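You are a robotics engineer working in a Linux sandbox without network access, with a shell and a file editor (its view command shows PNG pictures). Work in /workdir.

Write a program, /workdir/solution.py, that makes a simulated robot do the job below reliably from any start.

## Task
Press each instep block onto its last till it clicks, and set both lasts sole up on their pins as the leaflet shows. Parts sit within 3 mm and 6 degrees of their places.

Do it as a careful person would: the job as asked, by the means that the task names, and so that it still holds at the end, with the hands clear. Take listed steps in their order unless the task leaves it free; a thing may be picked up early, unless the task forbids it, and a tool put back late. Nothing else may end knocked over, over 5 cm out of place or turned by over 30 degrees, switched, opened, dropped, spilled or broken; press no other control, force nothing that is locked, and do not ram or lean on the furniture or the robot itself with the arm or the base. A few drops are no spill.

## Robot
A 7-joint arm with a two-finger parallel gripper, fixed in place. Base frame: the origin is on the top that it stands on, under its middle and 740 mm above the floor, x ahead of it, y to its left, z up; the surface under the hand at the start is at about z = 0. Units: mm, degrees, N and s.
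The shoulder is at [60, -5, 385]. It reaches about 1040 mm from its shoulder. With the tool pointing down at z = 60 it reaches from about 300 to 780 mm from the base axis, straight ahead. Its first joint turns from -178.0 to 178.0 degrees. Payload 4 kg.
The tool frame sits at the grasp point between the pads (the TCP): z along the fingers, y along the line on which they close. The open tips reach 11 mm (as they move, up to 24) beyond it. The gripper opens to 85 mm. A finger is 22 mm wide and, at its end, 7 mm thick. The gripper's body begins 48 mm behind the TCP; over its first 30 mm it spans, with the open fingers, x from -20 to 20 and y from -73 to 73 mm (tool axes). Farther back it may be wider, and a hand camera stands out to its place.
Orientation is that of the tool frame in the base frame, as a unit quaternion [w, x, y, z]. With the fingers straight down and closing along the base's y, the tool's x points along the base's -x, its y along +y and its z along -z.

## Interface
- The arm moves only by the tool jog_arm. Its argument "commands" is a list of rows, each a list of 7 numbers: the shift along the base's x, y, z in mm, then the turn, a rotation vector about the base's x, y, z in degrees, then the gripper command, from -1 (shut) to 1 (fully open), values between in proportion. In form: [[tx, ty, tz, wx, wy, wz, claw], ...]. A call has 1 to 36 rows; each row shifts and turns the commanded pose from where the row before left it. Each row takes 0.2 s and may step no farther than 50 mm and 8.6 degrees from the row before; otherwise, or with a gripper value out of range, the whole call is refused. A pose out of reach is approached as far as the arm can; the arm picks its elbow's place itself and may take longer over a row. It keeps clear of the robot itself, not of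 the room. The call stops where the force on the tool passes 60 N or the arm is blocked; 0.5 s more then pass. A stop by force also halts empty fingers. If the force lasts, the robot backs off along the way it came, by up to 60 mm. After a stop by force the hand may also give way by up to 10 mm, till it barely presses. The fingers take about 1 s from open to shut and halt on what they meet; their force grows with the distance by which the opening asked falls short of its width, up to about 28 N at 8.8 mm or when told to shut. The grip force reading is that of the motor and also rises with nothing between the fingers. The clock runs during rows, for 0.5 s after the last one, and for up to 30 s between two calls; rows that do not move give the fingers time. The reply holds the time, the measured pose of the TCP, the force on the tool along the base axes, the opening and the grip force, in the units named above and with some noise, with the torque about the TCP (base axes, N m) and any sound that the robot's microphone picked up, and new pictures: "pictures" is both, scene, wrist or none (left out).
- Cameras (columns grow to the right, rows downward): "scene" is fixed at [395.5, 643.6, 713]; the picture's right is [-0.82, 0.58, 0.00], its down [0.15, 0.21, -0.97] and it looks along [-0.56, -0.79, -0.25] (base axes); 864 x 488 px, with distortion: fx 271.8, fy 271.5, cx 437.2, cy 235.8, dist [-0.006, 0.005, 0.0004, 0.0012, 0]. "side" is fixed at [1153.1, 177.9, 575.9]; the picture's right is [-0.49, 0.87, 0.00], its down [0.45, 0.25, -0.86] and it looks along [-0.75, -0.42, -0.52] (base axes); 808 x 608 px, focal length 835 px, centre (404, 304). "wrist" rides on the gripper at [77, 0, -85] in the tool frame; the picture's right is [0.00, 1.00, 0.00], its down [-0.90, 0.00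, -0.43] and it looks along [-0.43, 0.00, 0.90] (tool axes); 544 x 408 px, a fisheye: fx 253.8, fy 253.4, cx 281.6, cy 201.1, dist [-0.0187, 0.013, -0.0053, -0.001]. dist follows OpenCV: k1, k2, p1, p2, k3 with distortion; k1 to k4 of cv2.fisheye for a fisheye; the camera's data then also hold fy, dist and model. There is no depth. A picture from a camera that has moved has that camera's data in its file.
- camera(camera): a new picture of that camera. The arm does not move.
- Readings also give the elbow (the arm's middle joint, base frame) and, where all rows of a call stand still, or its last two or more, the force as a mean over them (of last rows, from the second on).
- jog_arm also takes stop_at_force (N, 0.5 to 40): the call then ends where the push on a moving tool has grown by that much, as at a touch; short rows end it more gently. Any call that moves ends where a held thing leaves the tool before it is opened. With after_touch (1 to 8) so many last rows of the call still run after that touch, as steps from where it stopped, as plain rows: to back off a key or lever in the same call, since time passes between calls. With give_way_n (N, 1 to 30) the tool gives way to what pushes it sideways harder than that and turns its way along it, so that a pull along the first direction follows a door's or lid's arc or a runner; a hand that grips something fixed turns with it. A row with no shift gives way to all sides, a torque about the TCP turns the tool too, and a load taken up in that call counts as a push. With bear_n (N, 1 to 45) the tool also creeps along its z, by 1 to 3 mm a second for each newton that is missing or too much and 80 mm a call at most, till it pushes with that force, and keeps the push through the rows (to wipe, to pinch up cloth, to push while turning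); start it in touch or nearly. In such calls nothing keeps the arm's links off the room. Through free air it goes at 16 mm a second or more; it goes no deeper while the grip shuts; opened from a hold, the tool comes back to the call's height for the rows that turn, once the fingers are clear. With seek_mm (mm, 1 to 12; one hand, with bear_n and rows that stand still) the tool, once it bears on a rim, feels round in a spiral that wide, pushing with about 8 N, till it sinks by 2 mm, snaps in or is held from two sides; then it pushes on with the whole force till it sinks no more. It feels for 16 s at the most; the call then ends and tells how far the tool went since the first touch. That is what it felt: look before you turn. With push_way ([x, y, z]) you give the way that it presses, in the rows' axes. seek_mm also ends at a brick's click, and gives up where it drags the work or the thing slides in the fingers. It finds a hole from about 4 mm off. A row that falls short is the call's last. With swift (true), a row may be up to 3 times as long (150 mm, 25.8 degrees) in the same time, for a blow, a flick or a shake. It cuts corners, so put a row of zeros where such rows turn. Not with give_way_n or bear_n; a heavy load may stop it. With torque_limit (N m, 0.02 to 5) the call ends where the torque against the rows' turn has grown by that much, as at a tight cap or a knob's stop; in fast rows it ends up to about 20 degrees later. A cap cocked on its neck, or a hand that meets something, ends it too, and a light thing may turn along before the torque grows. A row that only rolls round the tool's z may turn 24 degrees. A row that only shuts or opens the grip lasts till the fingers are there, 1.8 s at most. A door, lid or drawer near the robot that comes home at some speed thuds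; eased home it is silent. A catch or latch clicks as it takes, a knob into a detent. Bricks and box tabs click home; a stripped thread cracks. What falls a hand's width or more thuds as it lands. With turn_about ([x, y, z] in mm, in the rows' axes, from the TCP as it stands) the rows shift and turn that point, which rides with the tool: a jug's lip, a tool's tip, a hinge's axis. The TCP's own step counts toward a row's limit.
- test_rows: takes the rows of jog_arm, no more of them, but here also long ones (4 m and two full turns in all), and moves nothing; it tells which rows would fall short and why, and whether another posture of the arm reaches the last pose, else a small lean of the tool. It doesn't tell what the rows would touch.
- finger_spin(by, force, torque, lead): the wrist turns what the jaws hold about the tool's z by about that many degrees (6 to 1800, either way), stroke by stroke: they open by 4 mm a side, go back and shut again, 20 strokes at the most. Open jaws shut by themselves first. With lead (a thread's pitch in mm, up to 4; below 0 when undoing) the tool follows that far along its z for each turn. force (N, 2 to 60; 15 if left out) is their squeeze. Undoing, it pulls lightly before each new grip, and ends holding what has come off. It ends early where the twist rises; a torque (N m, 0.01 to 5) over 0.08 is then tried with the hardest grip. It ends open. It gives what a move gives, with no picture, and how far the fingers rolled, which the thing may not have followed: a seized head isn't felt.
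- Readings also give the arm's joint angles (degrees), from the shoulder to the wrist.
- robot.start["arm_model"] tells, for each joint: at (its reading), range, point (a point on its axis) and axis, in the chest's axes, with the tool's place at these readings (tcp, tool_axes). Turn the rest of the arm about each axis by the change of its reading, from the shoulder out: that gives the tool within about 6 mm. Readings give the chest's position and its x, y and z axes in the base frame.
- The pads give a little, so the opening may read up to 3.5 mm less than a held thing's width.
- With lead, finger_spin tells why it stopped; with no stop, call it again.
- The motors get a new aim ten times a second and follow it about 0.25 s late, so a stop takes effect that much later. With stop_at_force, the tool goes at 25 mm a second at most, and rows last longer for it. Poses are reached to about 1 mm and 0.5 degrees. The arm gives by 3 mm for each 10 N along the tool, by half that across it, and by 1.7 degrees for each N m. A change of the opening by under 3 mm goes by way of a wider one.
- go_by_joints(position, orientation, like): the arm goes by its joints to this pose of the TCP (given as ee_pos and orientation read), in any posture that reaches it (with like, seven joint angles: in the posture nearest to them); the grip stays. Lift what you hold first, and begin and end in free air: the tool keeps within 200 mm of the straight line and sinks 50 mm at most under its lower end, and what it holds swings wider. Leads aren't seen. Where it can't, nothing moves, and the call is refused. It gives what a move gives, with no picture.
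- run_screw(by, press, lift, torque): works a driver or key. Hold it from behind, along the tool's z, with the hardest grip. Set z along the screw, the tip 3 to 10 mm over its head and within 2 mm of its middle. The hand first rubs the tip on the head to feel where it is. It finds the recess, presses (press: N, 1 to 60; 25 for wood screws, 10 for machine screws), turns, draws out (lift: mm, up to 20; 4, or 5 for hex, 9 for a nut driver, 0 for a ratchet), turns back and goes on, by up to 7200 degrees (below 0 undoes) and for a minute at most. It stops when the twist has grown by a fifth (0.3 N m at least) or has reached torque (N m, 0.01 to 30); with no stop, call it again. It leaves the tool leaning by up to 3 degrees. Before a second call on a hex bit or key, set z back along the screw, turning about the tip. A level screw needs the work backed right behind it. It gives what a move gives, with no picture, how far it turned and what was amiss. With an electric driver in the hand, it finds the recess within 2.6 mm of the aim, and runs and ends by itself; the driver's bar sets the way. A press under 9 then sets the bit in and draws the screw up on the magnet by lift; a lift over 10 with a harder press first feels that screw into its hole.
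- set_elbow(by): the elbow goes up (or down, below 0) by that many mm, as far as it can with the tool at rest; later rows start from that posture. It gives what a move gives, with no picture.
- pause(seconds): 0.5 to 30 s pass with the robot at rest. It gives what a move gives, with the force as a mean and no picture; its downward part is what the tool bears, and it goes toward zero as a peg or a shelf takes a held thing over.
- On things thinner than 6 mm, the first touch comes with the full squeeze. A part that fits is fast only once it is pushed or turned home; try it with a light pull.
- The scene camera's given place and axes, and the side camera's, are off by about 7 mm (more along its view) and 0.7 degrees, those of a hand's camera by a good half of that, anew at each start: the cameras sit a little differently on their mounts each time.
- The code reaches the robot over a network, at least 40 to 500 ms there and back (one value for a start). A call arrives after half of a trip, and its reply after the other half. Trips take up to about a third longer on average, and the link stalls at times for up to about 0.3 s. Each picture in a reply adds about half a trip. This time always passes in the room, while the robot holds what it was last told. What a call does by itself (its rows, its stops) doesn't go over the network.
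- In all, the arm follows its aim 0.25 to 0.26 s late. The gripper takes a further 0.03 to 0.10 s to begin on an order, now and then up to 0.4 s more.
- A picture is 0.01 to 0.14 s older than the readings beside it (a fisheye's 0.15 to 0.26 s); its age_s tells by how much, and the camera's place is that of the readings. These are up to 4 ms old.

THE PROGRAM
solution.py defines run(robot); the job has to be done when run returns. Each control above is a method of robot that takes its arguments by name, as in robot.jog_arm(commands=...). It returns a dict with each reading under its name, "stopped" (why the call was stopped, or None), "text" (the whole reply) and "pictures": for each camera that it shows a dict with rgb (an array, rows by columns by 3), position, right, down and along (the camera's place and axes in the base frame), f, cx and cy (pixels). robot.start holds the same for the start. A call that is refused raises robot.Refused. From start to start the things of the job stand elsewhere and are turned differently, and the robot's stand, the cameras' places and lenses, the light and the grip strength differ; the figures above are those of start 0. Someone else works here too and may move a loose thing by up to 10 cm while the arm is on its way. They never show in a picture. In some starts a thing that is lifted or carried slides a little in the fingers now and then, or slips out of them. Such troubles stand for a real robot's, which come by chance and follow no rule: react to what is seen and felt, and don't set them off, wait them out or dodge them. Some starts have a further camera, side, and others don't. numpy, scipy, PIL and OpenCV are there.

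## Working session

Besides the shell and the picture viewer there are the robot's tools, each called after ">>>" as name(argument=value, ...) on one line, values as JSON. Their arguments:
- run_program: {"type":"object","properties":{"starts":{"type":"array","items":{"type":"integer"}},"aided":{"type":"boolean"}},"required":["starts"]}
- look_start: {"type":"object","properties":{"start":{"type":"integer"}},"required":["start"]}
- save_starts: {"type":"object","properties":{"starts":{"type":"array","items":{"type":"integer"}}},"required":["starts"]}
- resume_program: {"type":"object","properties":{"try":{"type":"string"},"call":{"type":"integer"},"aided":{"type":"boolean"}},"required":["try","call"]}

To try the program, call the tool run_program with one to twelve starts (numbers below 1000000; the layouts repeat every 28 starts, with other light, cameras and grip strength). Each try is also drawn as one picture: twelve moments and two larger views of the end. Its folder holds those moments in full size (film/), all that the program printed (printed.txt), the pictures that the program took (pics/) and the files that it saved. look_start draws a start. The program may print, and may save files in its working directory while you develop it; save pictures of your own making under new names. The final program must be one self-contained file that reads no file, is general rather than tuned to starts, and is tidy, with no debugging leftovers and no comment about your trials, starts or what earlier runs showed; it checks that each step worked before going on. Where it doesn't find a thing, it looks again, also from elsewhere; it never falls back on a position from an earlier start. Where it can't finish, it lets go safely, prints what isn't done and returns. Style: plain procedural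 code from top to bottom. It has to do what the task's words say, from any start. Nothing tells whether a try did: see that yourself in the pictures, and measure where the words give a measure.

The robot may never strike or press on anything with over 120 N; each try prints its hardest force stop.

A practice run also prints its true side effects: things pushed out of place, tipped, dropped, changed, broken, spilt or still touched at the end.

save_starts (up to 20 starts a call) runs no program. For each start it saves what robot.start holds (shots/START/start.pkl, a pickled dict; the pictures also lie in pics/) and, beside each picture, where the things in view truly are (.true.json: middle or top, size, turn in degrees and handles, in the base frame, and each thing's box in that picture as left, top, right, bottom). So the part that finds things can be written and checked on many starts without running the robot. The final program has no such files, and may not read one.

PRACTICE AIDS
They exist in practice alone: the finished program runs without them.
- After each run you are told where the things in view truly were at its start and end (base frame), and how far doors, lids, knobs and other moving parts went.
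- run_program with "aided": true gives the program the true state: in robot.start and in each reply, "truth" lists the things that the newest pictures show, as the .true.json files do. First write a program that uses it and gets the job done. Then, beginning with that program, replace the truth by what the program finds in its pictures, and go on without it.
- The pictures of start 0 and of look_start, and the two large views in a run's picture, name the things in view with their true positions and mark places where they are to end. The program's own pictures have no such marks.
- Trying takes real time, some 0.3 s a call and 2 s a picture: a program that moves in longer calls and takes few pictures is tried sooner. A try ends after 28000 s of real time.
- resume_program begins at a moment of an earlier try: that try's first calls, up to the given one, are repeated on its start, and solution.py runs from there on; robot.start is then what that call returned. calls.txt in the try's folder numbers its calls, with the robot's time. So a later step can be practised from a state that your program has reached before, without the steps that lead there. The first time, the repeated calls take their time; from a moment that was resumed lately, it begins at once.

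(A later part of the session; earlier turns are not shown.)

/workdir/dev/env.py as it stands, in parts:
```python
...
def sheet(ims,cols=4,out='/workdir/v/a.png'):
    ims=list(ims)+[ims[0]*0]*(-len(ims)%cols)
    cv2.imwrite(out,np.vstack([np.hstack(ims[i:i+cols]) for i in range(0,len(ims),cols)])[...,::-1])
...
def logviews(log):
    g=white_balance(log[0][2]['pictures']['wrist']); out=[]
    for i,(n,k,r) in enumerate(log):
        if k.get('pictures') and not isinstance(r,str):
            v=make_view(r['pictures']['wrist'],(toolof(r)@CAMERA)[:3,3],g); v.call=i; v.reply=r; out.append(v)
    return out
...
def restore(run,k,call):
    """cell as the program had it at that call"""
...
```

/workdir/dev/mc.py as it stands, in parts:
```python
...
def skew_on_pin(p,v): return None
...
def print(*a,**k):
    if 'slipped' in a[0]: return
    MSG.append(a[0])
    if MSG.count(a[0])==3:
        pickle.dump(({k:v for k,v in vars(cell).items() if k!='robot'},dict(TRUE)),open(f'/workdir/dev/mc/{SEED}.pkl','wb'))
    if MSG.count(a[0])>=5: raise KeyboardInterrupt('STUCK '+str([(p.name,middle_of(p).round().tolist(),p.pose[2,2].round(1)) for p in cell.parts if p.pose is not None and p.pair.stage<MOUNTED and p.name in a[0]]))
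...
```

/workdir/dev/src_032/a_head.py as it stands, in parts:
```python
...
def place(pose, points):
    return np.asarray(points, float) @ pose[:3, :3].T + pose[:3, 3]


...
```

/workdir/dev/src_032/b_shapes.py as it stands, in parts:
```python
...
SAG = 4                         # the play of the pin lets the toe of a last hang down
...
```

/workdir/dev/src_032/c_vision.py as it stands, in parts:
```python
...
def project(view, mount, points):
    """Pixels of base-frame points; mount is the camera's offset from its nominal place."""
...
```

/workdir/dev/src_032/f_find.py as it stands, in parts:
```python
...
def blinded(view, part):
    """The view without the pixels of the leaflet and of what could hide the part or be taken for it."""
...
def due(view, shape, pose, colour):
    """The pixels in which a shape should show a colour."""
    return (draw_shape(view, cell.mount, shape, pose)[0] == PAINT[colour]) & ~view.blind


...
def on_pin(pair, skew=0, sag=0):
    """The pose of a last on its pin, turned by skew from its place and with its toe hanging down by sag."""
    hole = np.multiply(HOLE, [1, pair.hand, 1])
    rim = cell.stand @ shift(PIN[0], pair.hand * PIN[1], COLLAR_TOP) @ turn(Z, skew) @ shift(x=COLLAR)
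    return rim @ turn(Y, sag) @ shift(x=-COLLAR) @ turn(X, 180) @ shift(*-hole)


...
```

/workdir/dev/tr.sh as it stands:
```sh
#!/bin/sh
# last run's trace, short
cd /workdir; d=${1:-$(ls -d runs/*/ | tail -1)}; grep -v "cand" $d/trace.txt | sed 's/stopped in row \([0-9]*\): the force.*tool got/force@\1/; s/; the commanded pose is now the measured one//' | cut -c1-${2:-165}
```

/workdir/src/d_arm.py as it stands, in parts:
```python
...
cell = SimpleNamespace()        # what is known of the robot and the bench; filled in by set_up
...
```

>>> run_program(starts=[18,20,21,22,23,24,25,26,27], aided=true)

```text
start 18: the program ran to its end; ended at 1311 s after 494 calls; force stops 0; side effects: none; picture: runs/033_start18/film.png
truly, at the start (base frame, mm): left last middle [602.0, 193.0, 34.0], turned -84.0 degrees; right last middle [355.0, -115.0, 34.0], turned -115.0 degrees; yellow instep block middle [205.0, -216.0, 16.0], turned -54.0 degrees; blue instep block middle [664.0, 341.0, 16.0], turned 29.0 degrees; last leaflet middle [605.0, -196.0, 133.0], turned -133.0 degrees
truly, at the end (base frame, mm): left last middle [514.0, 72.0, 87.0], turned 45.0 degrees; right last middle [430.0, -12.0, 87.0], turned 45.0 degrees; yellow instep block middle [517.0, 67.0, 68.0], turned 45.0 degrees; blue instep block middle [435.0, -15.0, 68.0], turned 44.0 degrees; last leaflet middle [606.0, -196.0, 133.0], turned -133.0 degrees; sealed talc tin middle [955.0, 113.0, 60.0], turned -123.0 degrees
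mount: the left last slipped out of the fingers
mount: the right last slipped out of the fingers
mount: the left last slipped out of the fingers
mount: the left last slipped out of the fingers
mount: the left last slipped out of the fingers
mount: the left last slipped out of the fingers
mount: the left last slid in the fingers
let_go: the left last slipped out of the fingers
mount: the left last slid in the fingers
calls 494 pics 73 cpu 140 sim 1311.4

start 20: the program ran to its end; ended at 11185 s after 4312 calls; force stops 0; side effects: none; picture: runs/033_start20/film.png
truly, at the start (base frame, mm): left last middle [260.0, 265.0, 34.0], turned 166.0 degrees; right last middle [639.0, 373.0, 34.0], turned -131.0 degrees; yellow instep block middle [766.0, 188.0, 16.0], turned 28.0 degrees; blue instep block middle [87.0, 274.0, 16.0], turned 132.0 degrees
truly, at the end (base frame, mm): left last middle [435.0, 313.0, 87.0], turned -180.0 degrees; right last middle [555.0, 313.0, 87.0], turned -180.0 degrees; yellow instep block middle [436.0, 318.0, 68.0], turned -180.0 degrees; blue instep block middle [553.0, 318.0, 68.0], turned 180.0 degrees; last leaflet middle [495.0, 584.0, 133.0], turned 0.0 degrees
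check: the yellow block has come off its last
join: the yellow block was not found
join: the yellow block was not found
join: the yellow block was not found
join: the yellow block was not found
join: the yellow block was not found
join: the yellow block was not found
join: the yellow block was not found
join: the yellow block was not found
join: the yellow block was not found
join: the yellow block was not found
join: the yellow block was not found
join: the yellow block was not found
join: the yellow block was not found
join: the yellow block was not found
join: the yellow block was not found
join: the yellow block was not found
join: the yellow block was not found
join: the yellow block was not found
join: the yellow block was not found
join: the yellow block was not found
join: the yellow block was not found
join: the yellow block was not found
join: the yellow block was not found
join: the yellow block was not found
join: the yellow block was not found
join: the yellow block was not found
join: the yellow block was not found
join: the yellow block was not found
join: the yellow block was not found
join: the yellow block was not found
join: the yellow block was not found
join: the yellow block was not found
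join: the yellow block was not found
join: the yellow block was not found
join: the yellow block was not found
join: the yellow block was not found
join: the yellow block was not found
join: the yellow block was not found
join: the yellow block was not found
join: the yellow block was not found
join: the yellow block was not found
join: the yellow block was not found
join: the yellow block was not found
join: the yellow block was not found
join: the yellow block was not found
join: the yellow block was not found
join: the yellow block was not found
join: the yellow block was not found
join: the yellow block was not found
join: the yellow block was not found
join: the yellow block was not found
join: the yellow block was not found
join: the yellow block was not found
join: the yellow block was not found
join: the yellow block was not found
join: the yellow block was not found
join: the yellow block was not found
join: the yellow block was not found
join: the yellow block was not found
Not done: the yellow block is not on the left last.
Not done: the left last does not sit true on its pin.
calls 4312 pics 979 cpu 1339 sim 11185.2

start 21: the program ran to its end; ended at 540 s after 195 calls; force stops 0; side effects: none; picture: runs/033_start21/film.png
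truly, at the start (base frame, mm): left last middle [701.0, 279.0, 34.0], turned 29.0 degrees; right last middle [324.0, 18.0, 34.0], turned -89.0 degrees; yellow instep block middle [638.0, 66.0, 16.0], turned -79.0 degrees; blue instep block middle [758.0, 454.0, 16.0], turned -96.0 degrees; last leaflet middle [754.0, -63.0, 133.0], turned -134.0 degrees
truly, at the end (base frame, mm): left last middle [621.0, 179.0, 87.0], turned 45.0 degrees; right last middle [536.0, 94.0, 87.0], turned 45.0 degrees; yellow instep block middle [624.0, 174.0, 68.0], turned 46.0 degrees; blue instep block middle [541.0, 91.0, 68.0], turned 45.0 degrees; last leaflet middle [754.0, -63.0, 133.0], turned -134.0 degrees
calls 195 pics 29 cpu 49 sim 539.6

start 22: the program ran to its end; ended at 429 s after 167 calls; force stops 0; side effects: none; picture: runs/033_start22/film.png
truly, at the start (base frame, mm): left last middle [541.0, 104.0, 34.0], turned 12.0 degrees; right last middle [251.0, -250.0, 34.0], turned -94.0 degrees; yellow instep block middle [73.0, -354.0, 16.0], turned -138.0 degrees; blue instep block middle [665.0, 209.0, 16.0], turned -95.0 degrees; last leaflet middle [555.0, -268.0, 133.0], turned -135.0 degrees; sealed talc tin middle [849.0, 7.0, 60.0], turned -123.0 degrees
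truly, at the end (base frame, mm): left last middle [409.0, -33.0, 87.0], turned 46.0 degrees; right last middle [325.0, -117.0, 87.0], turned 46.0 degrees; yellow instep block middle [413.0, -38.0, 68.0], turned 46.0 degrees; blue instep block middle [329.0, -121.0, 68.0], turned 46.0 degrees; last leaflet middle [555.0, -268.0, 133.0], turned -135.0 degrees
calls 167 pics 24 cpu 44 sim 429.3

start 23: the program ran to its end; ended at 1359 s after 506 calls; force stops 0; side effects: none; picture: runs/033_start23/film.png
truly, at the start (base frame, mm): left last middle [255.0, 560.0, 34.0], turned 66.0 degrees; right last middle [378.0, 127.0, 34.0], turned 142.0 degrees; yellow instep block middle [298.0, -68.0, 16.0], turned 179.0 degrees; blue instep block middle [137.0, 681.0, 16.0], turned 178.0 degrees
truly, at the end (base frame, mm): left last middle [313.0, 365.0, 87.0], turned 90.0 degrees; right last middle [313.0, 245.0, 87.0], turned 89.0 degrees; yellow instep block middle [318.0, 364.0, 68.0], turned 90.0 degrees; blue instep block middle [318.0, 246.0, 68.0], turned 89.0 degrees; last leaflet middle [578.0, 361.0, 133.0], turned -90.0 degrees
join: the yellow block slipped out of the fingers
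join: the blue block slipped out of the fingers
join: the left last is no longer where it was
join: the yellow block slipped out of the fingers
mount: the right last slid in the fingers
mount: the right last slid in the fingers
let_go: the right last slipped out of the fingers
mount: the left last slipped out of the fingers
mount: the right last slipped out of the fingers
mount: the right last slid in the fingers
let_go: the right last slipped out of the fingers
calls 506 pics 83 cpu 151 sim 1358.6

start 24: the program ran to its end; ended at 695 s after 255 calls; force stops 0; side effects: none; picture: runs/033_start24/film.png
truly, at the start (base frame, mm): left last middle [595.0, 169.0, 34.0], turned 62.0 degrees; right last middle [400.0, -141.0, 34.0], turned 123.0 degrees; yellow instep block middle [157.0, -258.0, 16.0], turned -152.0 degrees; blue instep block middle [664.0, 329.0, 16.0], turned 41.0 degrees; last leaflet middle [628.0, -197.0, 133.0], turned -135.0 degrees
truly, at the end (base frame, mm): left last middle [479.0, 37.0, 87.0], turned 45.0 degrees; right last middle [395.0, -47.0, 87.0], turned 45.0 degrees; yellow instep block middle [482.0, 32.0, 68.0], turned 44.0 degrees; blue instep block middle [399.0, -51.0, 68.0], turned 45.0 degrees; last leaflet middle [628.0, -197.0, 133.0], turned -135.0 degrees
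join: the yellow block slipped out of the fingers
join: the blue block slipped out of the fingers
mount: the right last slid in the fingers
let_go: the blue block popped off its last
set_down_anyhow: the right last slipped out of the fingers
calls 255 pics 43 cpu 72 sim 694.7

start 25: the program ran to its end; ended at 7881 s after 2850 calls; force stops 0; side effects: none; picture: runs/033_start25/film.png
truly, at the start (base frame, mm): left last middle [529.0, -18.0, 34.0], turned -131.0 degrees; right last middle [196.0, -235.0, 34.0], turned -130.0 degrees; yellow instep block middle [28.0, -251.0, 16.0], turned 169.0 degrees; blue instep block middle [800.0, -187.0, 16.0], turned -56.0 degrees
truly, at the end (base frame, mm): left last middle [564.0, 0.0, 34.0], turned -87.0 degrees; right last middle [346.0, -213.0, 87.0], turned 0.0 degrees; yellow instep block middle [571.0, 2.0, 53.0], turned -87.0 degrees; blue instep block middle [347.0, -218.0, 68.0], turned 0.0 degrees; last leaflet middle [365.0, -458.0, 133.0], turned -178.0 degrees
 block was not found
join: the yellow block was not found
join: the yellow block was not found
join: the yellow block was not found
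join: the yellow block was not found
join: the yellow block was not found
join: the yellow block was not found
join: the yellow block was not found
join: the yellow block was not found
join: the yellow block was not found
join: the yellow block was not found
join: the yellow block was not found
join: the yellow block was not found
join: the yellow block is no longer where it was
join: the left last is no longer where it was
join: the left last is no longer where it was
join: the left last is no longer where it was
join: the left last is no longer where it was
join: the left last is no longer where it was
join: the left last is no longer where it was
join: the left last is no longer where it was
join: the left last is no longer where it was
join: the left last is no longer where it was
join: the left last is no longer where it was
join: the left last is no longer where it was
join: the left last is no longer where it was
join: the left last is no longer where it was
join: the left last is no longer where it was
join: the left last is no longer where it was
join: the left last is no longer where it was
join: the left last is no longer where it was
join: the left last is no longer where it was
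join: the left last is no longer where it was
join: the left last is no longer where it was
join: the left last is no longer where it was
join: the left last is no longer where it was
join: the left last is no longer where it was
join: the left last is no longer where it was
join: the left last is no longer where it was
join: the left last is no longer where it was
join: the left last is no longer where it was
join: the left last is no longer where it was
join: the left last is no longer where it was
join: the left last is no longer where it was
join: the left last is no longer where it was
join: the left last is no longer where it was
join: the left last is no longer where it was
join: the left last is no longer where it was
join: the left last is no longer where it was
join: the left last is no longer where it was
join: the left last is no longer where it was
join: the left last is no longer where it was
join: the left last is no longer where it was
join: the left last is no longer where it was
Not done: the yellow block is not on the left last.
Not done: the left last does not sit true on its pin.
calls 2850 pics 644 cpu 1203 sim 7881.3

start 26: the program ran to its end; ended at 553 s after 209 calls; force stops 0; side effects: last left block is still touched; picture: runs/033_start26/film.png
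truly, at the start (base frame, mm): left last middle [636.0, -243.0, 34.0], turned -51.0 degrees; right last middle [294.0, -84.0, 34.0], turned -13.0 degrees; yellow instep block middle [95.0, -255.0, 16.0], turned 48.0 degrees; blue instep block middle [813.0, -246.0, 16.0], turned 172.0 degrees
truly, at the end (base frame, mm): left last middle [565.0, 14.0, 68.0], turned 9.0 degrees; right last middle [351.0, -64.0, 34.0], turned -6.0 degrees; yellow instep block middle [563.0, 20.0, 86.0], turned 8.0 degrees; blue instep block middle [353.0, -58.0, 53.0], turned -6.0 degrees
join: the yellow block slipped out of the fingers
join: the right last slipped out of the fingers
join: the fingers missed the blue block
mount: the yellow block popped off its last
Traceback (most recent call last):
  File "solution.py", line 1762, in run
    try: _run(Proxy())
         ~~~~^^^^^^^^^
  File "solution.py", line 1713, in run
    if not attempt([join, mount, press_home, check][pair.stage], pair):
           ~~~~~~~^^^^^^^^^^^^^^^^^^^^^^^^^^^^^^^^^^^^^^^^^^^^^^^^^^^^
  File "solution.py", line 1695, in attempt
    step(*arguments)
    ~~~~^^^^^^^^^^^^
  File "solution.py", line 1518, in join
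    move_as_it_lies(block)
    ~~~~~~~~~~~~~~~^^^^^^^
  File "solution.py", line 1414, in move_as_it_lies
    return move_part(part, carrying_grips(part, lying), lying, ways_for)
  File "solution.py", line 1408, in move_part
    put_down(plan_put(part, cell.grip, attitude, ways_for) or put)
             ~~~~~~~~^^^^^^^^^^^^^^^^^^^^^^^^^^^^^^^^^^^^^
  File "solution.py", line 1329, in plan_put
    room = map_room(part)
  File "solution.py", line 644, in map_room
    if part.pose is not None and part is not cell.held and part is not ignored and not (ignored and lies_on(ignored, part)):
                                                                                                    ~~~~~~~^^^^^^^^^^^^^^^
  File "solution.py", line 625, in lies_on
    return (part is part.pair.block and other is other.pair.last and middle_of(part)[Z] > 36
                                                                     ~~~~~~~~~^^^^^^
  File "solution.py", line 211, in middle_of
    return place(part.pose, part.shape.middle)
  File "solution.py", line 65, in place
    return np.asarray(points, float) @ pose[:3, :3].T + pose[:3, 3]
                                       ~~~~^^^^^^^^
TypeError: 'NoneType' object is not subscriptable

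calls 209 pics 34 cpu 52 sim 553.0

start 27: the program ran to its end; ended at 806 s after 316 calls; force stops 0; side effects: none; picture: runs/033_start27/film.png
truly, at the start (base frame, mm): left last middle [295.0, 460.0, 34.0], turned -123.0 degrees; right last middle [359.0, 46.0, 34.0], turned -32.0 degrees; yellow instep block middle [236.0, -164.0, 16.0], turned 165.0 degrees; blue instep block middle [343.0, 643.0, 16.0], turned -151.0 degrees; last leaflet middle [559.0, 341.0, 133.0], turned -91.0 degrees
truly, at the end (base frame, mm): left last middle [313.0, 365.0, 87.0], turned 90.0 degrees; right last middle [313.0, 245.0, 87.0], turned 90.0 degrees; yellow instep block middle [318.0, 364.0, 68.0], turned 90.0 degrees; blue instep block middle [318.0, 246.0, 68.0], turned 91.0 degrees; last leaflet middle [559.0, 341.0, 133.0], turned -91.0 degrees; sealed talc tin middle [595.0, 705.0, 60.0], turned -78.0 degrees
join: the fingers missed the yellow block
join: the blue block slipped out of the fingers
join: the yellow block slipped out of the fingers
join: the yellow block slipped out of the fingers
join: the yellow block slipped out of the fingers
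calls 316 pics 49 cpu 84 sim 805.5
```

```bash
cd /workdir; sh dev/tr.sh runs/033_start20 | head -70; echo ======; sh dev/tr.sh runs/033_start25 | head -120
```

```text
    0 STEP survey
   27 STEP join yellow
   32 track left last 0.95 [261. 264.  35.] err [ 0.6 -0.4  0.3] yaw -0.1 tilt 0.0/0
   37 gap 58.1
   38 level 24 61.6
   40 grip left last 0.70 [251. 331.  69.] err [-0.3  1.  -0.4] yaw -0.2 tilt 0.3/0 [-1.01  1.09  0.35 -0.12 -0.04  0.12] 1 True
   42 -- jog_arm force@6 [] 58.1
   42 touch 0.05
   49 track yellow block 0.98 [766. 189.  16.] err [-0.5  0.8 -0.2] yaw 0.3 tilt 0.0/0
   54 gap 46.4
   55 level 8 58.12
   57 grip yellow block 0.85 [691. 130.  50.] err [-0.1  0.1  0.3] yaw -0.5 tilt 1.0/0 [-0.06  0.65  0.44  0.62 -0.38 -0.41] 1 True
   59 -- jog_arm force@6 [] 46.4
   59 touch 0.34
   64 track yellow block 0.95 [691. 130.  16.] err [-0.3  1.1 -0.2] yaw 0.1 tilt 0.0/0
   68 gap 47.9
   69 level 30 129.3
   71 grip yellow block 0.82 [226. 370. 123.] err [-0.9  0.6 -0.4] yaw -0.7 tilt 0.6/0 [ 0.55  0.76  0.06  0.59  0.18 -0.6 ] 1 True
   71 track left last 0.93 [251. 330.  35.] err [-0.4  1.1  0.3] yaw -0.3 tilt 0.0/0
   77 -- jog_arm None ['heard: snap'] 47.9
   77 seat True -0.26 [-1.5, -1.4, 9.2]
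   80 track left last 0.85 [252. 331.  35.] err [-0.   1.   0.3] yaw -0.3 tilt 0.0/0
   80 block yellow 1 3364 1.0
   80 STEP join blue
   84 track right last 0.93 [639. 373.  35.] err [-0.6  0.3  0.3] yaw 0.2 tilt 0.0/0
   88 gap 57.8
   89 level 25 68.1
   91 grip right last 0.78 [569.  89.  70.] err [0.4 0.  0.3] yaw 0.4 tilt 0.3/0 [-0.28 -0.9  -0.07 -0.11 -0.35 -0.13] 1 True
   93 -- jog_arm force@5 [] 57.8
   93 touch 0.27
  102 track blue block 0.86 [ 86. 273.  16.] err [-0.6 -0.8 -0.2] yaw 0.5 tilt 0.0/0
  106 gap 48.4
  107 level 10 147.07
  109 grip blue block 0.82 [ 90. 409.  51.] err [-0.7 -0.  -0.2] yaw -0.3 tilt 0.5/0 [ 0.11 -1.11  0.39 -0.39 -0.27  0.38] 1 True
  111 -- jog_arm force@5 [] 48.4
  111 touch 0.08
  116 track blue block 0.85 [ 90. 410.  16.] err [ 0.   0.  -0.2] yaw 0.2 tilt 0.0/0
  120 gap 47.8
  121 level 31 129.3
  123 grip blue block 0.81 [523.  90. 122.] err [-0.1  0.5 -0.2] yaw -0.3 tilt 0.9/0 [-0.77 -0.96 -0.18 -0.45 -0.36  0.29] 1 True
  123 track right last 0.97 [570.  89.  35.] err [-0.2  0.2  0.3] yaw -0.0 tilt 0.0/0
  127 -- jog_arm None ['heard: snap'] 47.8
  127 seat True 0.09 [-3.0, 0.3, 7.7]
  130 track right last 0.94 [569.  89.  35.] err [-1.3  0.2  0.3] yaw 0.1 tilt 0.0/0
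  130 block blue 1 3310 0.95
  130 STEP mount yellow
  138 track left last 0.83 [252. 331.  35.] err [0.  1.1 0.3] yaw -0.3 tilt 0.0/0
  138 block yellow 1 5527 0.99
  142 gap 57.4
  143 level 19 109.7
  145 grip left last 0.56 [291. 330. 131.] err [-0.1 -0.3  2.2] yaw 161.7 tilt 91.7/90 [-1.18  1.08 -0.03  0.12  1.63 -0.47] 7 True
  147 -- jog_arm force@4 [] 57.4
  147 touch 3.88
  151 gap 58.0
  152 level 40 167.71
  155 grip left last 0.67 [435. 313. 139.] err [ 0.6 -0.1  0.4] yaw 179.8 tilt 178.3/178 [-0.95  0.67 -0.24  1.18 -0.27  0.74] 1 True
  159 pin -0.85 [-0.8, 2.8, 3.3] [-0.08, -0.02, 0.02]
  161 STEP mount blue
  167 track right last 0.86 [569.  89.  35.] err [-1.4  0.2  0.3] yaw 0.0 tilt 0.0/0
  167 block blue 1 5506 0.96
  171 gap 57.3
  172 level 32 148.4
  174 grip right last 0.43 [533.  46. 128.] err [ 0.9 -2.8 -0.6] yaw 3.9 tilt 87.9/90 [ 1.27 -1.46  2.61  0.13 -1.95 -0.15] 7 True
  176 -- jog_arm force@5 [] 57.3
  176 touch 1.33
  181 gap 58.7
  182 level 30 167.72
  184 grip right last 0.59 [557. 312. 140.] err [-0.2 -0.4  0.5] yaw -179.8 tilt 179.2/180 [-0.09 -1.37  0.13 -0.2  -0.67 -0.76] 7 True
  186 pin -1.69 [0.1, 1.6, 1.3] [-0.06, -0.09, 0.01]
  188 STEP press_home yellow
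======
    0 STEP survey
   33 STEP join yellow
   39 track yellow block 0.90 [  28. -250.   16.] err [ 0.3  0.6 -0.2] yaw -0.4 tilt 0.0/0
   42 gap 46.3
   43 level 11 58.7
   45 grip yellow block 0.97 [ -32. -389.   52.] err [-0.1 -0.3  0.5] yaw -0.2 tilt 0.4/1 [-0.5   1.08 -0.47  0.19  0.14  0.06] 1 True
   50 -- jog_arm force@3 [] 42.0
   50 touch 7.67
   55 track yellow block 0.98 [ -29. -388.   16.] err [ 0.   0.8 -0.2] yaw -0.0 tilt 0.0/0
   59 gap 48.0
   60 level 37 134.72
   63 grip yellow block 0.84 [506.   5. 123.] err [ 0.6 -0.1  0.2] yaw 0.2 tilt 1.1/0 [-0.76  0.85 -0.28  0.51  1.07 -0.05] 1 True
   63 track left last 0.98 [529. -18.  35.] err [0.3 0.3 0.3] yaw -0.3 tilt 0.0/0
   67 -- jog_arm force@9 [] 47.5
   67 seat False 1.18 [-0.5, 1.5, 1.4]
   68 level 6 129.76
   70 grip yellow block 0.89 [503.   6. 125.] err [ 0.3 -0.4  0.8] yaw -0.4 tilt 4.8/5 [ 1.78  0.21 -0.86  0.02  4.77  0.13] 1 True
   70 track left last 0.98 [528. -17.  35.] err [-0.6  0.7  0.3] yaw -0.3 tilt 0.0/0
   74 -- jog_arm None ['heard: snap'] 47.5
   74 seat True 0.54 [-2.1, -1.1, 6.4]
   77 track left last 0.82 [527. -18.  35.] err [ 0.1 -0.5  0.3] yaw -0.1 tilt 0.0/0
   77 block yellow 1 4989 0.99
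   77 STEP join blue
   88 track right last 0.94 [ 196. -235.   35.] err [-0.5  0.2  0.3] yaw 0.3 tilt 0.0/0
   94 gap 57.6
   95 level 17 151.43
   96 -- jog_arm None ['heard: thud'] 41.8
   97 grip right last 0.71 [   3. -407.   35.] err [-2.4  0.3 -0.5] yaw -0.2 tilt 1.6/0 [-36.83   1.02  50.92  -0.5    1.43  -5.92] 7 True
   98 -- jog_arm force@2 [] 41.8
join: the hand was stopped: force@2
   98 STEP let_go
   99 grip right last 0.84 [   5. -409.   35.] err [-0.6  0.2 -0.7] yaw -0.4 tilt 0.6/0 [-3.4   0.05 -0.79  0.17 -1.36  0.7 ] 1 True
   99 level 6 110.13
  100 -- jog_arm stopped in row 9: the held thing left the tool [] 0.3
let_go: the right last slipped out of the fingers
  100 STEP set_down_anyhow
  102 STEP join blue
  107 block blue 0 4156 0.0
  111 track right last 0.89 [ -15. -412.   35.] err [-0.6 -0.   0.3] yaw 0.5 tilt 0.0/0
  116 gap 57.8
  117 level 7 61.2
  119 grip right last 0.83 [ -29. -388.   69.] err [-0.5 -0.3  0.1] yaw 0.2 tilt 0.6/0 [-0.72 -0.83  0.07  0.83  0.12 -0.1 ] 1 True
  122 -- jog_arm force@6 [] 57.8
  122 touch 0.43
  131 track blue block 0.85 [ 800. -188.   16.] err [ 0.1 -0.7 -0.2] yaw 0.5 tilt 0.0/0
  135 gap 48.2
  136 level 9 58.7
  138 grip blue block 0.72 [ 690. -148.   51.] err [-0.1 -1.2  0. ] yaw 0.4 tilt 0.5/0 [ 0.13 -0.67  0.46 -0.4   0.45  0.58] 1 True
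  141 -- jog_arm force@4 [] 47.7
  141 touch 1.44
  146 track blue block 0.92 [ 690. -151.   16.] err [-0.9 -0.  -0.2] yaw 0.3 tilt 0.0/0
  151 gap 48.2
  152 level 43 134.64
  153 -- jog_arm stopped in row 10: the held thing left the tool [] 0.2
join: the blue block slipped out of the fingers
  153 STEP let_go
  154 STEP join blue
  163 track blue block 0.85 [ 650. -154.   16.] err [-0.5 -0.7 -0.2] yaw 0.5 tilt 0.0/0
  168 gap 48.0
  169 level 41 134.64
  172 grip blue block 0.80 [ -65. -391.  123.] err [-0.5 -0.4  0.8] yaw -0.4 tilt 0.3/0 [ 0.21 -0.87 -0.33 -0.32  0.15  0.24] 1 True
  172 track right last 0.96 [ -29. -391.   35.] err [-0.6 -0.6  0.3] yaw 0.3 tilt 0.0/0
  177 -- jog_arm None ['heard: snap'] 48.0
  177 seat True 0.42 [0.2, 1.6, 9.8]
  180 track right last 0.86 [ -29. -391.   35.] err [ 0.5 -0.   0.3] yaw 0.2 tilt 0.0/0
  180 block blue 1 4794 0.85
  180 STEP mount yellow
  186 track left last 0.76 [528. -18.  35.] err [ 0.9 -0.9  0.3] yaw -0.1 tilt 0.0/0
  186 block yellow 1 4842 0.99
  190 gap 57.5
  191 level 26 109.7
  192 -- jog_arm stopped in row 27: the held thing left the tool [] 0.0
mount: the left last slipped out of the fingers
  192 STEP let_go
  194 STEP mount yellow
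  199 check left last 0.00 [ 464. -214.   86.] err [ -44.6 -171.7   45.8] yaw 27.0 tilt 176.0/5 0.0 [-0.  0. -0.  0.  0. -0.]
  199 block yellow 1 2976 0.99
  203 track left last 0.86 [509. -43.  42.] err [-0.3 -1.3  0.6] yaw 0.4 tilt 5.6/5
  203 block yellow 1 3082 1.0
  207 gap 58.1
  208 level 12 113.7
  210 grip left last 0.60 [569.   9.  69.] err [ 1.2 -0.4  0.3] yaw -0.4 tilt 0.2/0 [ 0.36  1.09  0.76 -0.09  0.09  0.36] 7 True
  212 -- jog_arm force@5 [] 57.6
  212 touch 1.78
  218 track left last 0.74 [572.   7.  35.] err [ 0.5 -0.5  0.3] yaw 0.0 tilt 0.0/0
  218 block yellow 1 4781 0.99
  223 gap 57.3
  224 level 23 109.7
  226 grip left last 0.58 [530.  13. 133.] err [0.9 2.5 1.9] yaw 173.4 tilt 92.4/90 [-1.9   0.9  -1.55 -0.13  2.52 -0.41] 7 True
  228 -- jog_arm force@3 [] 57.3
  228 touch 4.9
  233 gap 58.7
  234 level 43 167.72
  237 grip left last 0.65 [ 465. -212.  139.] err [-0.9  0.1  1.3] yaw 179.6 tilt 179.1/179 [-0.67  0.42  0.19  1.03  0.12  1.38] 1 True
  240 -- jog_arm force@19 [] 58.7
  240 pin -0.43 [-0.6, -0.9, -3.2] [-0.02, 0.01, 0.01]
  242 STEP mount blue
  247 track right last 0.85 [ -28. -391.   35.] err [1.4 0.1 0.3] yaw 0.1 tilt 0.0/0
  247 block blue 1 4793 0.95
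  251 gap 57.2
  253 grip right last 0.73 [ -29. -389.   44.] err [ 1.1  0.1 -0. ] yaw -0.2 tilt 0.2/0 [ 0.25 -1.29 26.01 -0.05  0.2   0.03] 1 True
mount: the right last slid in the fingers
  253 STEP let_go
  254 grip right last 0.73 [ -29. -389.   44.] err [ 0.8  0.1 -0.7] yaw -0.2 tilt 0.3/0 [ 0.13 -0.05  0.47  0.12 -0.51 -0.04] 1 True
  254 level 5 88.47
  256 grip right last 0.74 [ -30. -391.   69.] err [ 0.5  0.2 -1. ] yaw 0.2 tilt 0.3/0 [ 0.06  0.08  0.2   0.04 -0.18  0.12] 1 True
  260 -- jog_arm force@6 [] 52.2
  260 touch -0.38
  263 STEP mount blue
  266 track right last 0.86 [ -30. -391.   35.] err [1.  0.4 0.3] yaw 0.1 tilt 0.0/0
  266 block blue 1 4802 0.95
  270 gap 57.4
  271 level 52 181.36
  272 -- jog_arm None ['heard: pop'] 46.8
mount: the blue block popped off its last
  272 STEP let_go
  273 -- jog_arm stopped in row 9: the held thing left the tool ['heard: thud'] 0.2
let_go: the right last slipped out of the fingers
  273 STEP set_down_anyhow
  275 STEP join blue
```

```bash
cd /workdir && sh dev/tr.sh runs/033_start26 | head -100; cat dev/pv.py dev/calls.py dev/env.py
```

```text
    0 STEP survey
   31 STEP join yellow
   35 track yellow block 1.00 [  96. -256.   16.] err [ 0.6 -0.8 -0.2] yaw 0.1 tilt 0.0/0
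   39 gap 48.6
   40 -- jog_arm stopped in row 6: the held thing left the tool [] 0.1
join: the yellow block slipped out of the fingers
   40 STEP let_go
   42 STEP join blue
   47 track right last 0.95 [295. -84.  35.] err [0.9 0.  0.3] yaw -0.3 tilt 0.0/0
   51 gap 56.5
   52 level 16 79.4
   53 -- jog_arm stopped in row 10: the held thing left the tool [] 0.0
join: the right last slipped out of the fingers
   53 STEP let_go
   55 STEP join yellow
   67 track yellow block 0.73 [  91. -250.   16.] err [-0.3 -0.5 -0.2] yaw -0.2 tilt 0.0/0
   71 gap 48.3
   72 level 9 58.2
   74 grip yellow block 0.79 [  49. -351.   52.] err [-1.  -0.6  0.7] yaw -0.6 tilt 1.0/0 [ 0.1   0.46 -0.83  0.25 -0.51 -0.36] 1 True
   76 -- jog_arm force@5 [] 48.3
   76 touch 1.31
   81 track yellow block 0.69 [  51. -350.   16.] err [-0.2 -0.  -0.2] yaw -0.3 tilt 0.0/0
   86 gap 48.0
   87 level 35 134.46
   90 grip yellow block 0.87 [ 673. -213.  123.] err [-0.3  0.  -0.1] yaw -0.3 tilt 0.2/0 [-0.28  0.6   0.01  0.23 -0.15 -0.48] 1 True
   90 track left last 0.95 [ 636. -242.   35.] err [0.  0.5 0.3] yaw -0.4 tilt 0.0/0
   95 -- jog_arm None ['heard: snap'] 46.9
   95 seat True 1.67 [-2.7, 1.6, 10.7]
   98 track left last 0.88 [ 637. -243.   35.] err [0.1 0.6 0.3] yaw -0.6 tilt 0.0/0
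   98 block yellow 1 3101 1.0
   98 STEP join blue
  104 block blue 0 4058 0.0
  109 track blue block 0.98 [ 813. -247.   16.] err [ 0.3 -0.8 -0.2] yaw 0.6 tilt 0.0/0
  115 gap 0.1
join: the fingers missed the blue block
  115 STEP let_go
  117 STEP join blue
  126 track blue block 1.00 [ 756. -316.   16.] err [-0.  -0.  -0.2] yaw 0.3 tilt 0.0/0
  132 gap 47.9
  133 level 21 112.38
  135 grip blue block 0.94 [571. -29.  50.] err [0.1 0.8 0.1] yaw -0.2 tilt 0.9/0 [-0.32 -0.59  0.31 -0.79 -0.33  0.27] 1 True
  139 -- jog_arm force@5 [] 47.9
  139 touch 0.58
  144 track blue block 0.98 [570. -31.  16.] err [-0.3  0.3 -0.2] yaw 0.6 tilt 0.0/0
  150 gap 47.8
  151 level 30 129.3
  153 grip blue block 0.88 [348. -95. 125.] err [ 0.3 -0.3  0.7] yaw 0.4 tilt 1.6/0 [-0.06 -0.64 -0.7  -0.47  1.32  0.74] 1 True
  153 track right last 1.00 [352. -62.  35.] err [ 0.4 -0.4  0.3] yaw 0.2 tilt 0.0/0
  160 -- jog_arm force@9 [] 47.8
  160 seat False 1.39 [0.2, 0.2, 1.9]
  161 level 6 129.53
  163 grip blue block 0.86 [352. -97. 124.] err [ 0.6 -0.5  0.8] yaw 0.4 tilt 5.9/5 [ 1.95  0.09 -1.12 -0.56  5.79 -0.16] 1 True
  163 track right last 1.00 [352. -64.  35.] err [ 0.6 -0.   0.3] yaw 0.3 tilt 0.0/0
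  169 -- jog_arm None ['heard: snap'] 47.5
  169 seat True 1.61 [-2.2, 1.3, 10.1]
  172 track right last 0.84 [352. -64.  35.] err [ 1.1 -0.4  0.3] yaw 0.4 tilt 0.0/0
  172 block blue 1 5329 0.97
  172 STEP mount yellow
  180 track left last 0.88 [ 637. -243.   35.] err [-0.2  0.5  0.3] yaw -0.5 tilt 0.0/0
  180 block yellow 1 5183 0.99
  184 gap 57.3
  185 level 29 109.7
  186 -- jog_arm stopped in row 26: the held thing left the tool ['heard: pop'] 0.1
mount: the yellow block popped off its last
  186 STEP let_go
  188 STEP join yellow
  193 block yellow 0 2505 0.98
  204 track yellow block 0.92 [562.  18.  55.] err [ 0.4 -0.   2.5] yaw -0.2 tilt 0.6/0
  208 -- jog_arm None ['heard: snap'] 47.2
  208 gap 47.2
Traceback (most recent call last):
  File "solution.py", line 1762, in run
    try: _run(Proxy())
         ~~~~^^^^^^^^^
  File "solution.py", line 1713, in run
    if not attempt([join, mount, press_home, check][pair.stage], pair):
           ~~~~~~~^^^^^^^^^^^^^^^^^^^^^^^^^^^^^^^^^^^^^^^^^^^^^^^^^^^^
  File "solution.py", line 1695, in attempt
    step(*arguments)
    ~~~~^^^^^^^^^^^^
  File "solution.py", line 1518, in join
    move_as_it_lies(block)
    ~~~~~~~~~~~~~~~^^^^^^^
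  File "solution.py", line 1414, in move_as_it_lies
    return move_part(part, carrying_grips(part, lying), lying, ways_for)
  File "solution.py", line 1408, in move_part
    put_down(plan_put(part, cell.grip, attitude, ways_for) or put)
             ~~~~~~~~^^^^^^^^^^^^^^^^^^^^^^^^^^^^^^^^^^^^^
  File "solution.py", line 1329, in plan_put
    room = map_room(part)
  File "solution.py", line 644, in map_room
    if part.pose is not None and part is not cell.held and part is not ignored and not (ignored and lies_on(ignored, part)):
                                                                                                    ~~~~~~~^^^^^^^^^^^^^^^
  File "solution.py", line 625, in lies_on
    return (part is part.pair.block and other is other.pair.last and middle_of(part)[Z] > 36
                                                                     ~~~~~~~~~^^^^^^
  File "solution.py", line 211, in middle_of
    return place(part.pose, part.shape.middle)
  File "solution.py", line 65, in place
    return np.asarray(points, float) @ pose[:3, :3].T + pose[:3, 3]
exec(open('/workdir/dev/env.py').read())
# pv.py RUN START:call ... : wrist pictures
ims=[]
for a in sys.argv[2:]:
    k,c=map(int,a.split(':')); V=logviews(load(int(sys.argv[1]),k)); ims.append(plain(min(V,key=lambda v:abs(v.call-c)),txt=f's{k}'))
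sheet(ims,3)
exec(open('/workdir/dev/env.py').read())
run_,k,a,b=map(int,sys.argv[1:5]); log=load(run_,k)
for i in range(a,min(b+1,len(log))):
    n,kk,r=log[i]
    if isinstance(r,str): print(i,n,r); continue
    rows=np.array(kk.get('commands',[[0]*7]))
    print(i,n[:3],len(rows),rows[:,:3].sum(0).round(1),kk.get('stop_at_force',''),'pos',r['ee_pos'],'F',r['ft_force'],'T',r['wrist_torque'],'gap',r['finger_gap'],(r['stopped'] or '')[:25],'t',r['time_s'])
    if len(sys.argv)>5 and kk.get('pictures'): print('    ',[(t['name'],t['centre'],t['yaw'],t['tilt']) for t in r.get('truth',[]) if sys.argv[5] in t['name']])
import pickle,json,glob,time,sys
for f in sorted(glob.glob('/workdir/src/[a-z]_*.py')): exec(compile(open(f).read(),f,'exec'))
np.set_printoptions(precision=2,suppress=True,linewidth=170)
def overlay(view,mount,items,size=400,reach=3,zoom=True):
    O=[o for shape,pose in items for o in outline(view,mount,shape,pose)]; A=np.concatenate([o[2] for o in O]) if O and zoom else np.array([[12,204.],[532,204]])
    c=(A.min(0)+A.max(0))/2; h=(A.max(0)-A.min(0)).max()/2+12; k=size/2/h
    M=np.array([[k,0,size/2-k*c[0]],[0,k,size/2-k*c[1]]]); im=cv2.warpAffine(view.rgb,M,(size,size),flags=cv2.INTER_CUBIC).clip(0,255).astype(np.uint8)
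    for col,bl,at,n in O:
        off,ok=find_edges(view,col,at,n,reach)
        for a,nn,o,g in zip(at,n,off,ok):
            p=np.round((a*k+M[:,2])*8).astype(int); cv2.circle(im,tuple(p),8,(255,255,255) if g else (255,0,255),-1,cv2.LINE_AA,3)
            if g: cv2.line(im,tuple(p),tuple(np.round(((a+nn*o)*k+M[:,2])*8).astype(int)),(255,0,0),1,cv2.LINE_AA,3)
    return im
def sheet(ims,cols=4,out='/workdir/v/a.png'):
    ims=list(ims)+[ims[0]*0]*(-len(ims)%cols)
    cv2.imwrite(out,np.vstack([np.hstack(ims[i:i+cols]) for i in range(0,len(ims),cols)])[...,::-1])
def start(k): return pickle.load(open(f'/workdir/shots/{k%28}/start.pkl','rb'))
def truth(k): return {t['name']:t for f in glob.glob(f'/workdir/shots/{k%28}/pics/*.true.json') for t in json.load(open(f))['things']}
I4=np.eye(4)
def rundir(run,k=None):
    return sorted(glob.glob(f'/workdir/runs/{run:03d}_start'+('*' if k is None else str(k))))[0]
def load(run,k=None): return pickle.load(open(rundir(run,k)+'/log.pkl','rb'))
def logviews(log):
    g=white_balance(log[0][2]['pictures']['wrist']); out=[]
    for i,(n,k,r) in enumerate(log):
        if k.get('pictures') and not isinstance(r,str):
            v=make_view(r['pictures']['wrist'],(toolof(r)@CAMERA)[:3,3],g); v.call=i; v.reply=r; out.append(v)
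    return out
def plain(v,items=(),mount=I4,txt=''):
    im=v.rgb.clip(0,255).astype(np.uint8).copy()
    for shape,pose in items:
        c=draw_shape(v,mount,shape,pose)[0]; cv2.drawContours(im,cv2.findContours(c,cv2.RETR_EXTERNAL,cv2.CHAIN_APPROX_NONE)[0],-1,(255,0,255),1)
    cv2.putText(im,f'{getattr(v,"call","")} {txt}',(3,18),0,.6,(255,255,0),2); return im
class Replay:
    class Refused(Exception): pass
    def __init__(s,log,upto=None): s.log=log; s.start=log[0][2]; s.i=0; s.upto=upto or len(log)-1
    def __getattr__(s,name):
        def call(**k):
            s.i+=1
            if s.i>s.upto: raise KeyboardInterrupt('end of log')
            n,kk,r=s.log[s.i]; cell.calls=s.i
            if n!=name or bool(kk.get('pictures'))!=bool(k.get('pictures')): raise KeyboardInterrupt(f'diverged at {s.i}')
            if isinstance(r,str): raise s.Refused(r)
            return r
        return call
def surveylog(k): return load(17 if k<2 else 18 if k<14 else 19 if k<26 else 20,k)
def toolof(r):
    T=shift(*r['ee_pos']); T[:3,:3]=Rotation.from_quat(np.roll(r['orientation'],-1)).as_matrix(); return T
_t=open('/workdir/dev/logtail.py').read(); exec(_t[:_t.index('_run = run')])
def restore(run,k,call):
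    """cell as the program had it at that call"""
    log=load(run,k); set_up(SimpleNamespace(start=log[0][2])); S,cell.wood=pickle.load(open(rundir(run,k)+'/states.pkl','rb')); s=S[call]
    cell.reading=log[call][2]; cell.calls=call
    for key in ('mount','stand','leaflet','grip','claw'): setattr(cell,key,s[key])
    for p,(pose,astray) in zip(cell.parts,s['parts']):
        p.pose,p.astray=pose,astray
        if p.name==s['held']: cell.held=p
    for p,st in zip(cell.pairs,s['stages']): p.stage=st; p.last.shape=p.whole if st>=JOINED else p.bare
    return log
```

```bash
cd /workdir && sh dev/tr.sh runs/033_start20 | sed -n 70,100p; echo ======; sh dev/tr.sh runs/033_start25 | sed -n 120,215p | cut -c1-150; sh dev/tr.sh runs/033_start25 | tail -22
```

```text
  188 STEP press_home yellow
  196 -- jog_arm force@11 [] 0.0
  196 press 0.79 [-0.5, 0.5, 0.7]
  198 STEP press_home blue
  203 -- jog_arm force@11 [] 0.1
  203 press 1.18 [-1.0, -0.5, 1.3]
  205 STEP check yellow
  212 check left last 0.91 [436. 313.  87.] err [ 1.  -0.2  0.2] yaw -179.5 tilt 176.7/176 0.47 [ 0.85 -1.2   0.5   0.7  -0.04  0.  ]
  212 block yellow 3 460 0.13
check: the yellow block has come off its last
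  212 STEP let_go
  213 STEP join yellow
join: the yellow block was not found
  278 STEP let_go
  279 STEP join yellow
join: the yellow block was not found
  343 STEP let_go
  344 STEP join yellow
join: the yellow block was not found
  410 STEP let_go
  411 STEP join yellow
join: the yellow block was not found
  480 STEP let_go
  481 STEP join yellow
join: the yellow block was not found
  549 STEP let_go
  550 STEP join yellow
join: the yellow block was not found
  619 STEP let_go
  620 STEP join yellow
join: the yellow block was not found
======
  275 STEP join blue
  288 block blue 0 572 0.0
  302 track blue block 0.89 [501.  31.  16.] err [ 0.4  0.5 -0.2] yaw 0.1 tilt 0.0/0
  306 gap 48.0
  307 level 26 176.74
  308 -- jog_arm stopped in row 14: the held thing left the tool ['heard: thud'] 0.0
join: the blue block slipped out of the fingers
  308 STEP let_go
  309 STEP join blue
  318 track blue block 0.82 [419. -47.  16.] err [ 0.5  0.  -0.2] yaw 0.6 tilt 0.0/0
  322 gap 47.9
  323 level 20 173.16
  325 grip blue block 0.85 [ 177. -265.  123.] err [-0.  -0.1  0. ] yaw 0.6 tilt 0.5/0 [-0.23 -0.94  0.21 -0.32  0.24  0.37] 1 True
  325 track right last 0.92 [ 136. -287.   35.] err [0.1 0.3 0.3] yaw -0.3 tilt 0.0/0
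  329 -- jog_arm None ['heard: snap'] 47.9
  329 seat True -0.31 [-0.6, 0.0, 9.1]
  332 track right last 0.93 [ 136. -287.   35.] err [1.2 0.1 0.3] yaw -0.4 tilt 0.0/0
  332 block blue 1 2992 0.94
  332 STEP mount blue
  339 track right last 0.90 [ 136. -287.   35.] err [1.1 0.2 0.3] yaw -0.4 tilt 0.0/0
  339 block blue 1 4894 0.96
  342 gap 57.2
  343 level 42 181.31
  345 -- jog_arm stopped in row 11: the held thing left the tool [] 0.4
mount: the right last slipped out of the fingers
  345 STEP let_go
  347 STEP mount blue
  352 check right last 0.00 [ 346. -214.   86.] err [-184.5 -357.8   52.8] yaw -165.0 tilt 176.0/0 0.0 [-0. -0. -0.  0.  0. -0.]
  352 block blue 1 1616 0.68
  358 track right last 0.82 [530. 145.  35.] err [-0.   0.4  0.3] yaw 0.2 tilt 0.0/0
  358 block blue 1 4888 0.93
  363 gap 57.1
  364 level 22 164.3
  366 grip right last 0.56 [529.   7. 130.] err [ 0.4 -1.8  2.3] yaw 170.6 tilt 92.7/91 [-1.17 -1.67 -1.83 -0.09  2.35 -0.31] 7 True
  368 -- jog_arm force@4 [] 57.1
  368 touch 4.17
  372 gap 58.4
  373 level 31 176.15
  376 grip right last 0.53 [ 344. -211.  141.] err [-0.6 -0.   0.9] yaw 179.7 tilt 179.2/180 [-0.94 -1.47  0.57 -0.65 -0.36 -0.24] 7 True
  378 pin -0.76 [-1.2, -0.8, 2.2] [0.09, 0.03, 0.0]
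  380 STEP press_home yellow
  385 -- jog_arm force@11 [] 0.2
  385 press 0.98 [0.4, -0.1, 1.0]
  387 STEP press_home blue
  391 -- jog_arm force@11 [] 0.1
  391 press 1.08 [0.4, -0.1, 0.5]
  393 STEP check yellow
  399 check left last 0.90 [ 464. -213.   87.] err [-0.9 -0.1 -0. ] yaw 179.7 tilt 176.3/176 0.64 [-0.67  0.81  0.24 -0.38  0.46  0.03]
  399 block yellow 3 409 0.17
check: the yellow block has come off its last
  399 STEP let_go
  400 STEP join yellow
join: the yellow block was not found
  468 STEP let_go
  469 STEP join yellow
join: the yellow block was not found
  533 STEP let_go
  534 STEP join yellow
join: the yellow block was not found
  601 STEP let_go
  602 STEP join yellow
join: the yellow block was not found
  662 STEP let_go
  663 STEP join yellow
join: the yellow block was not found
  726 STEP let_go
  727 STEP join yellow
join: the yellow block was not found
  788 STEP let_go
  789 STEP join yellow
join: the yellow block was not found
  850 STEP let_go
  851 STEP join yellow
join: the yellow block was not found
  923 STEP let_go
  924 STEP join yellow
join: the yellow block was not found
  990 STEP let_go
  991 STEP join yellow
join: the yellow block was not found
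  1058 STEP let_go
  1059 STEP join yellow
join: the yellow block was not found
  1120 STEP let_go
  1121 STEP join yellow
join: the yellow block was not found
  1189 STEP let_go
  1190 STEP join yellow
join: the yellow block was not found
  1250 STEP let_go
  1251 STEP join yellow
join: the yellow block was not found
  1314 STEP let_go
  1315 STEP join yellow
join: the yellow block was not found
  1376 STEP let_go
  2775 block yellow 0 815 0.96
  2780 track left last 0.72 [564.   0.  35.] err [-0.2  0.1  0.3] yaw -0.4 tilt 0.0/0
join: the left last is no longer where it was
  2780 STEP let_go
  2781 STEP join yellow
  2805 block yellow 0 828 0.96
  2810 track left last 0.73 [564.  -0.  35.] err [-0.4 -0.1  0.3] yaw -0.4 tilt 0.0/0
join: the left last is no longer where it was
  2810 STEP let_go
  2811 STEP join yellow
  2835 block yellow 0 823 0.95
  2840 track left last 0.77 [564.   0.  35.] err [-0.3  0.1  0.3] yaw -0.4 tilt 0.0/0
join: the left last is no longer where it was
  2840 STEP let_go
  2841 STEP check blue
  2847 check right last 0.94 [ 347. -213.   87.] err [0.6 0.  0.1] yaw 179.9 tilt 176.5/176 -0.18 [ 1.46  1.12  0.38 -0.54  0.37  0.02]
  2847 block blue 3 27 0.0
  2850 check right last 0.90 [ 346. -213.   87.] err [0.4 0.2 0.2] yaw 179.8 tilt 176.6/176 -0.21 [ 1.45  1.38  0.5  -0.6   0.53  0.03]
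  2850 block blue 3 366 0.59
Not done: the yellow block is not on the left last.
Not done: the left last does not sit true on its pin.
calls 2850 pics 644 cpu 1203 sim 7881.3
```

```bash
cd /workdir && cat > dev/b1.py <<'E'
exec(open('/workdir/dev/env.py').read())
# check views: where the block is due
ims=[]
for a in sys.argv[1:]:
    r,k,c,h=map(int,a.split(':')); log=restore(r,k,c); V=[v for v in logviews(log[:c+1]) ][-2:]; pair=cell.pairs[h]
    sk=skew_on_pin(pair,V); pose=on_pin(pair,sk or 0,SAG)
    for v in V:
        b=blinded(v,pair.last); m=due(b,pair.whole,pose,pair.colour)&~due(b,pair.bare,pose,pair.colour)
        im=v.rgb.clip(0,255).astype(np.uint8).copy()
        cv2.drawContours(im,cv2.findContours(np.uint8(m),cv2.RETR_EXTERNAL,cv2.CHAIN_APPROX_NONE)[0],-1,(255,0,255),1)
        c0=project(v,cell.mount,place(pose,pair.whole.middle)).astype(int); x0,y0=np.clip(c0[0]-110,0,324),np.clip(c0[1]-110,0,188)
        ims.append(cv2.resize(im[y0:y0+220,x0:x0+220],(440,440),interpolation=cv2.INTER_CUBIC))
        if m.any():
            hsv=cv2.cvtColor(v.rgb,cv2.COLOR_RGB2HSV)[m]; print(a,m.sum(),v.masks[pair.colour][m].mean(),np.percentile(hsv,[10,50,90],axis=0).T.round(2).tolist())
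sheet(ims,4)
E
python dev/b1.py 33:20:212:0 33:25:399:0 33:25:2850:1 33:21:195:1
```

```text
bash:  7199 Killed                     python dev/b1.py 33:20:212:0 33:25:399:0 33:25:2850:1 33:21:195:1
```

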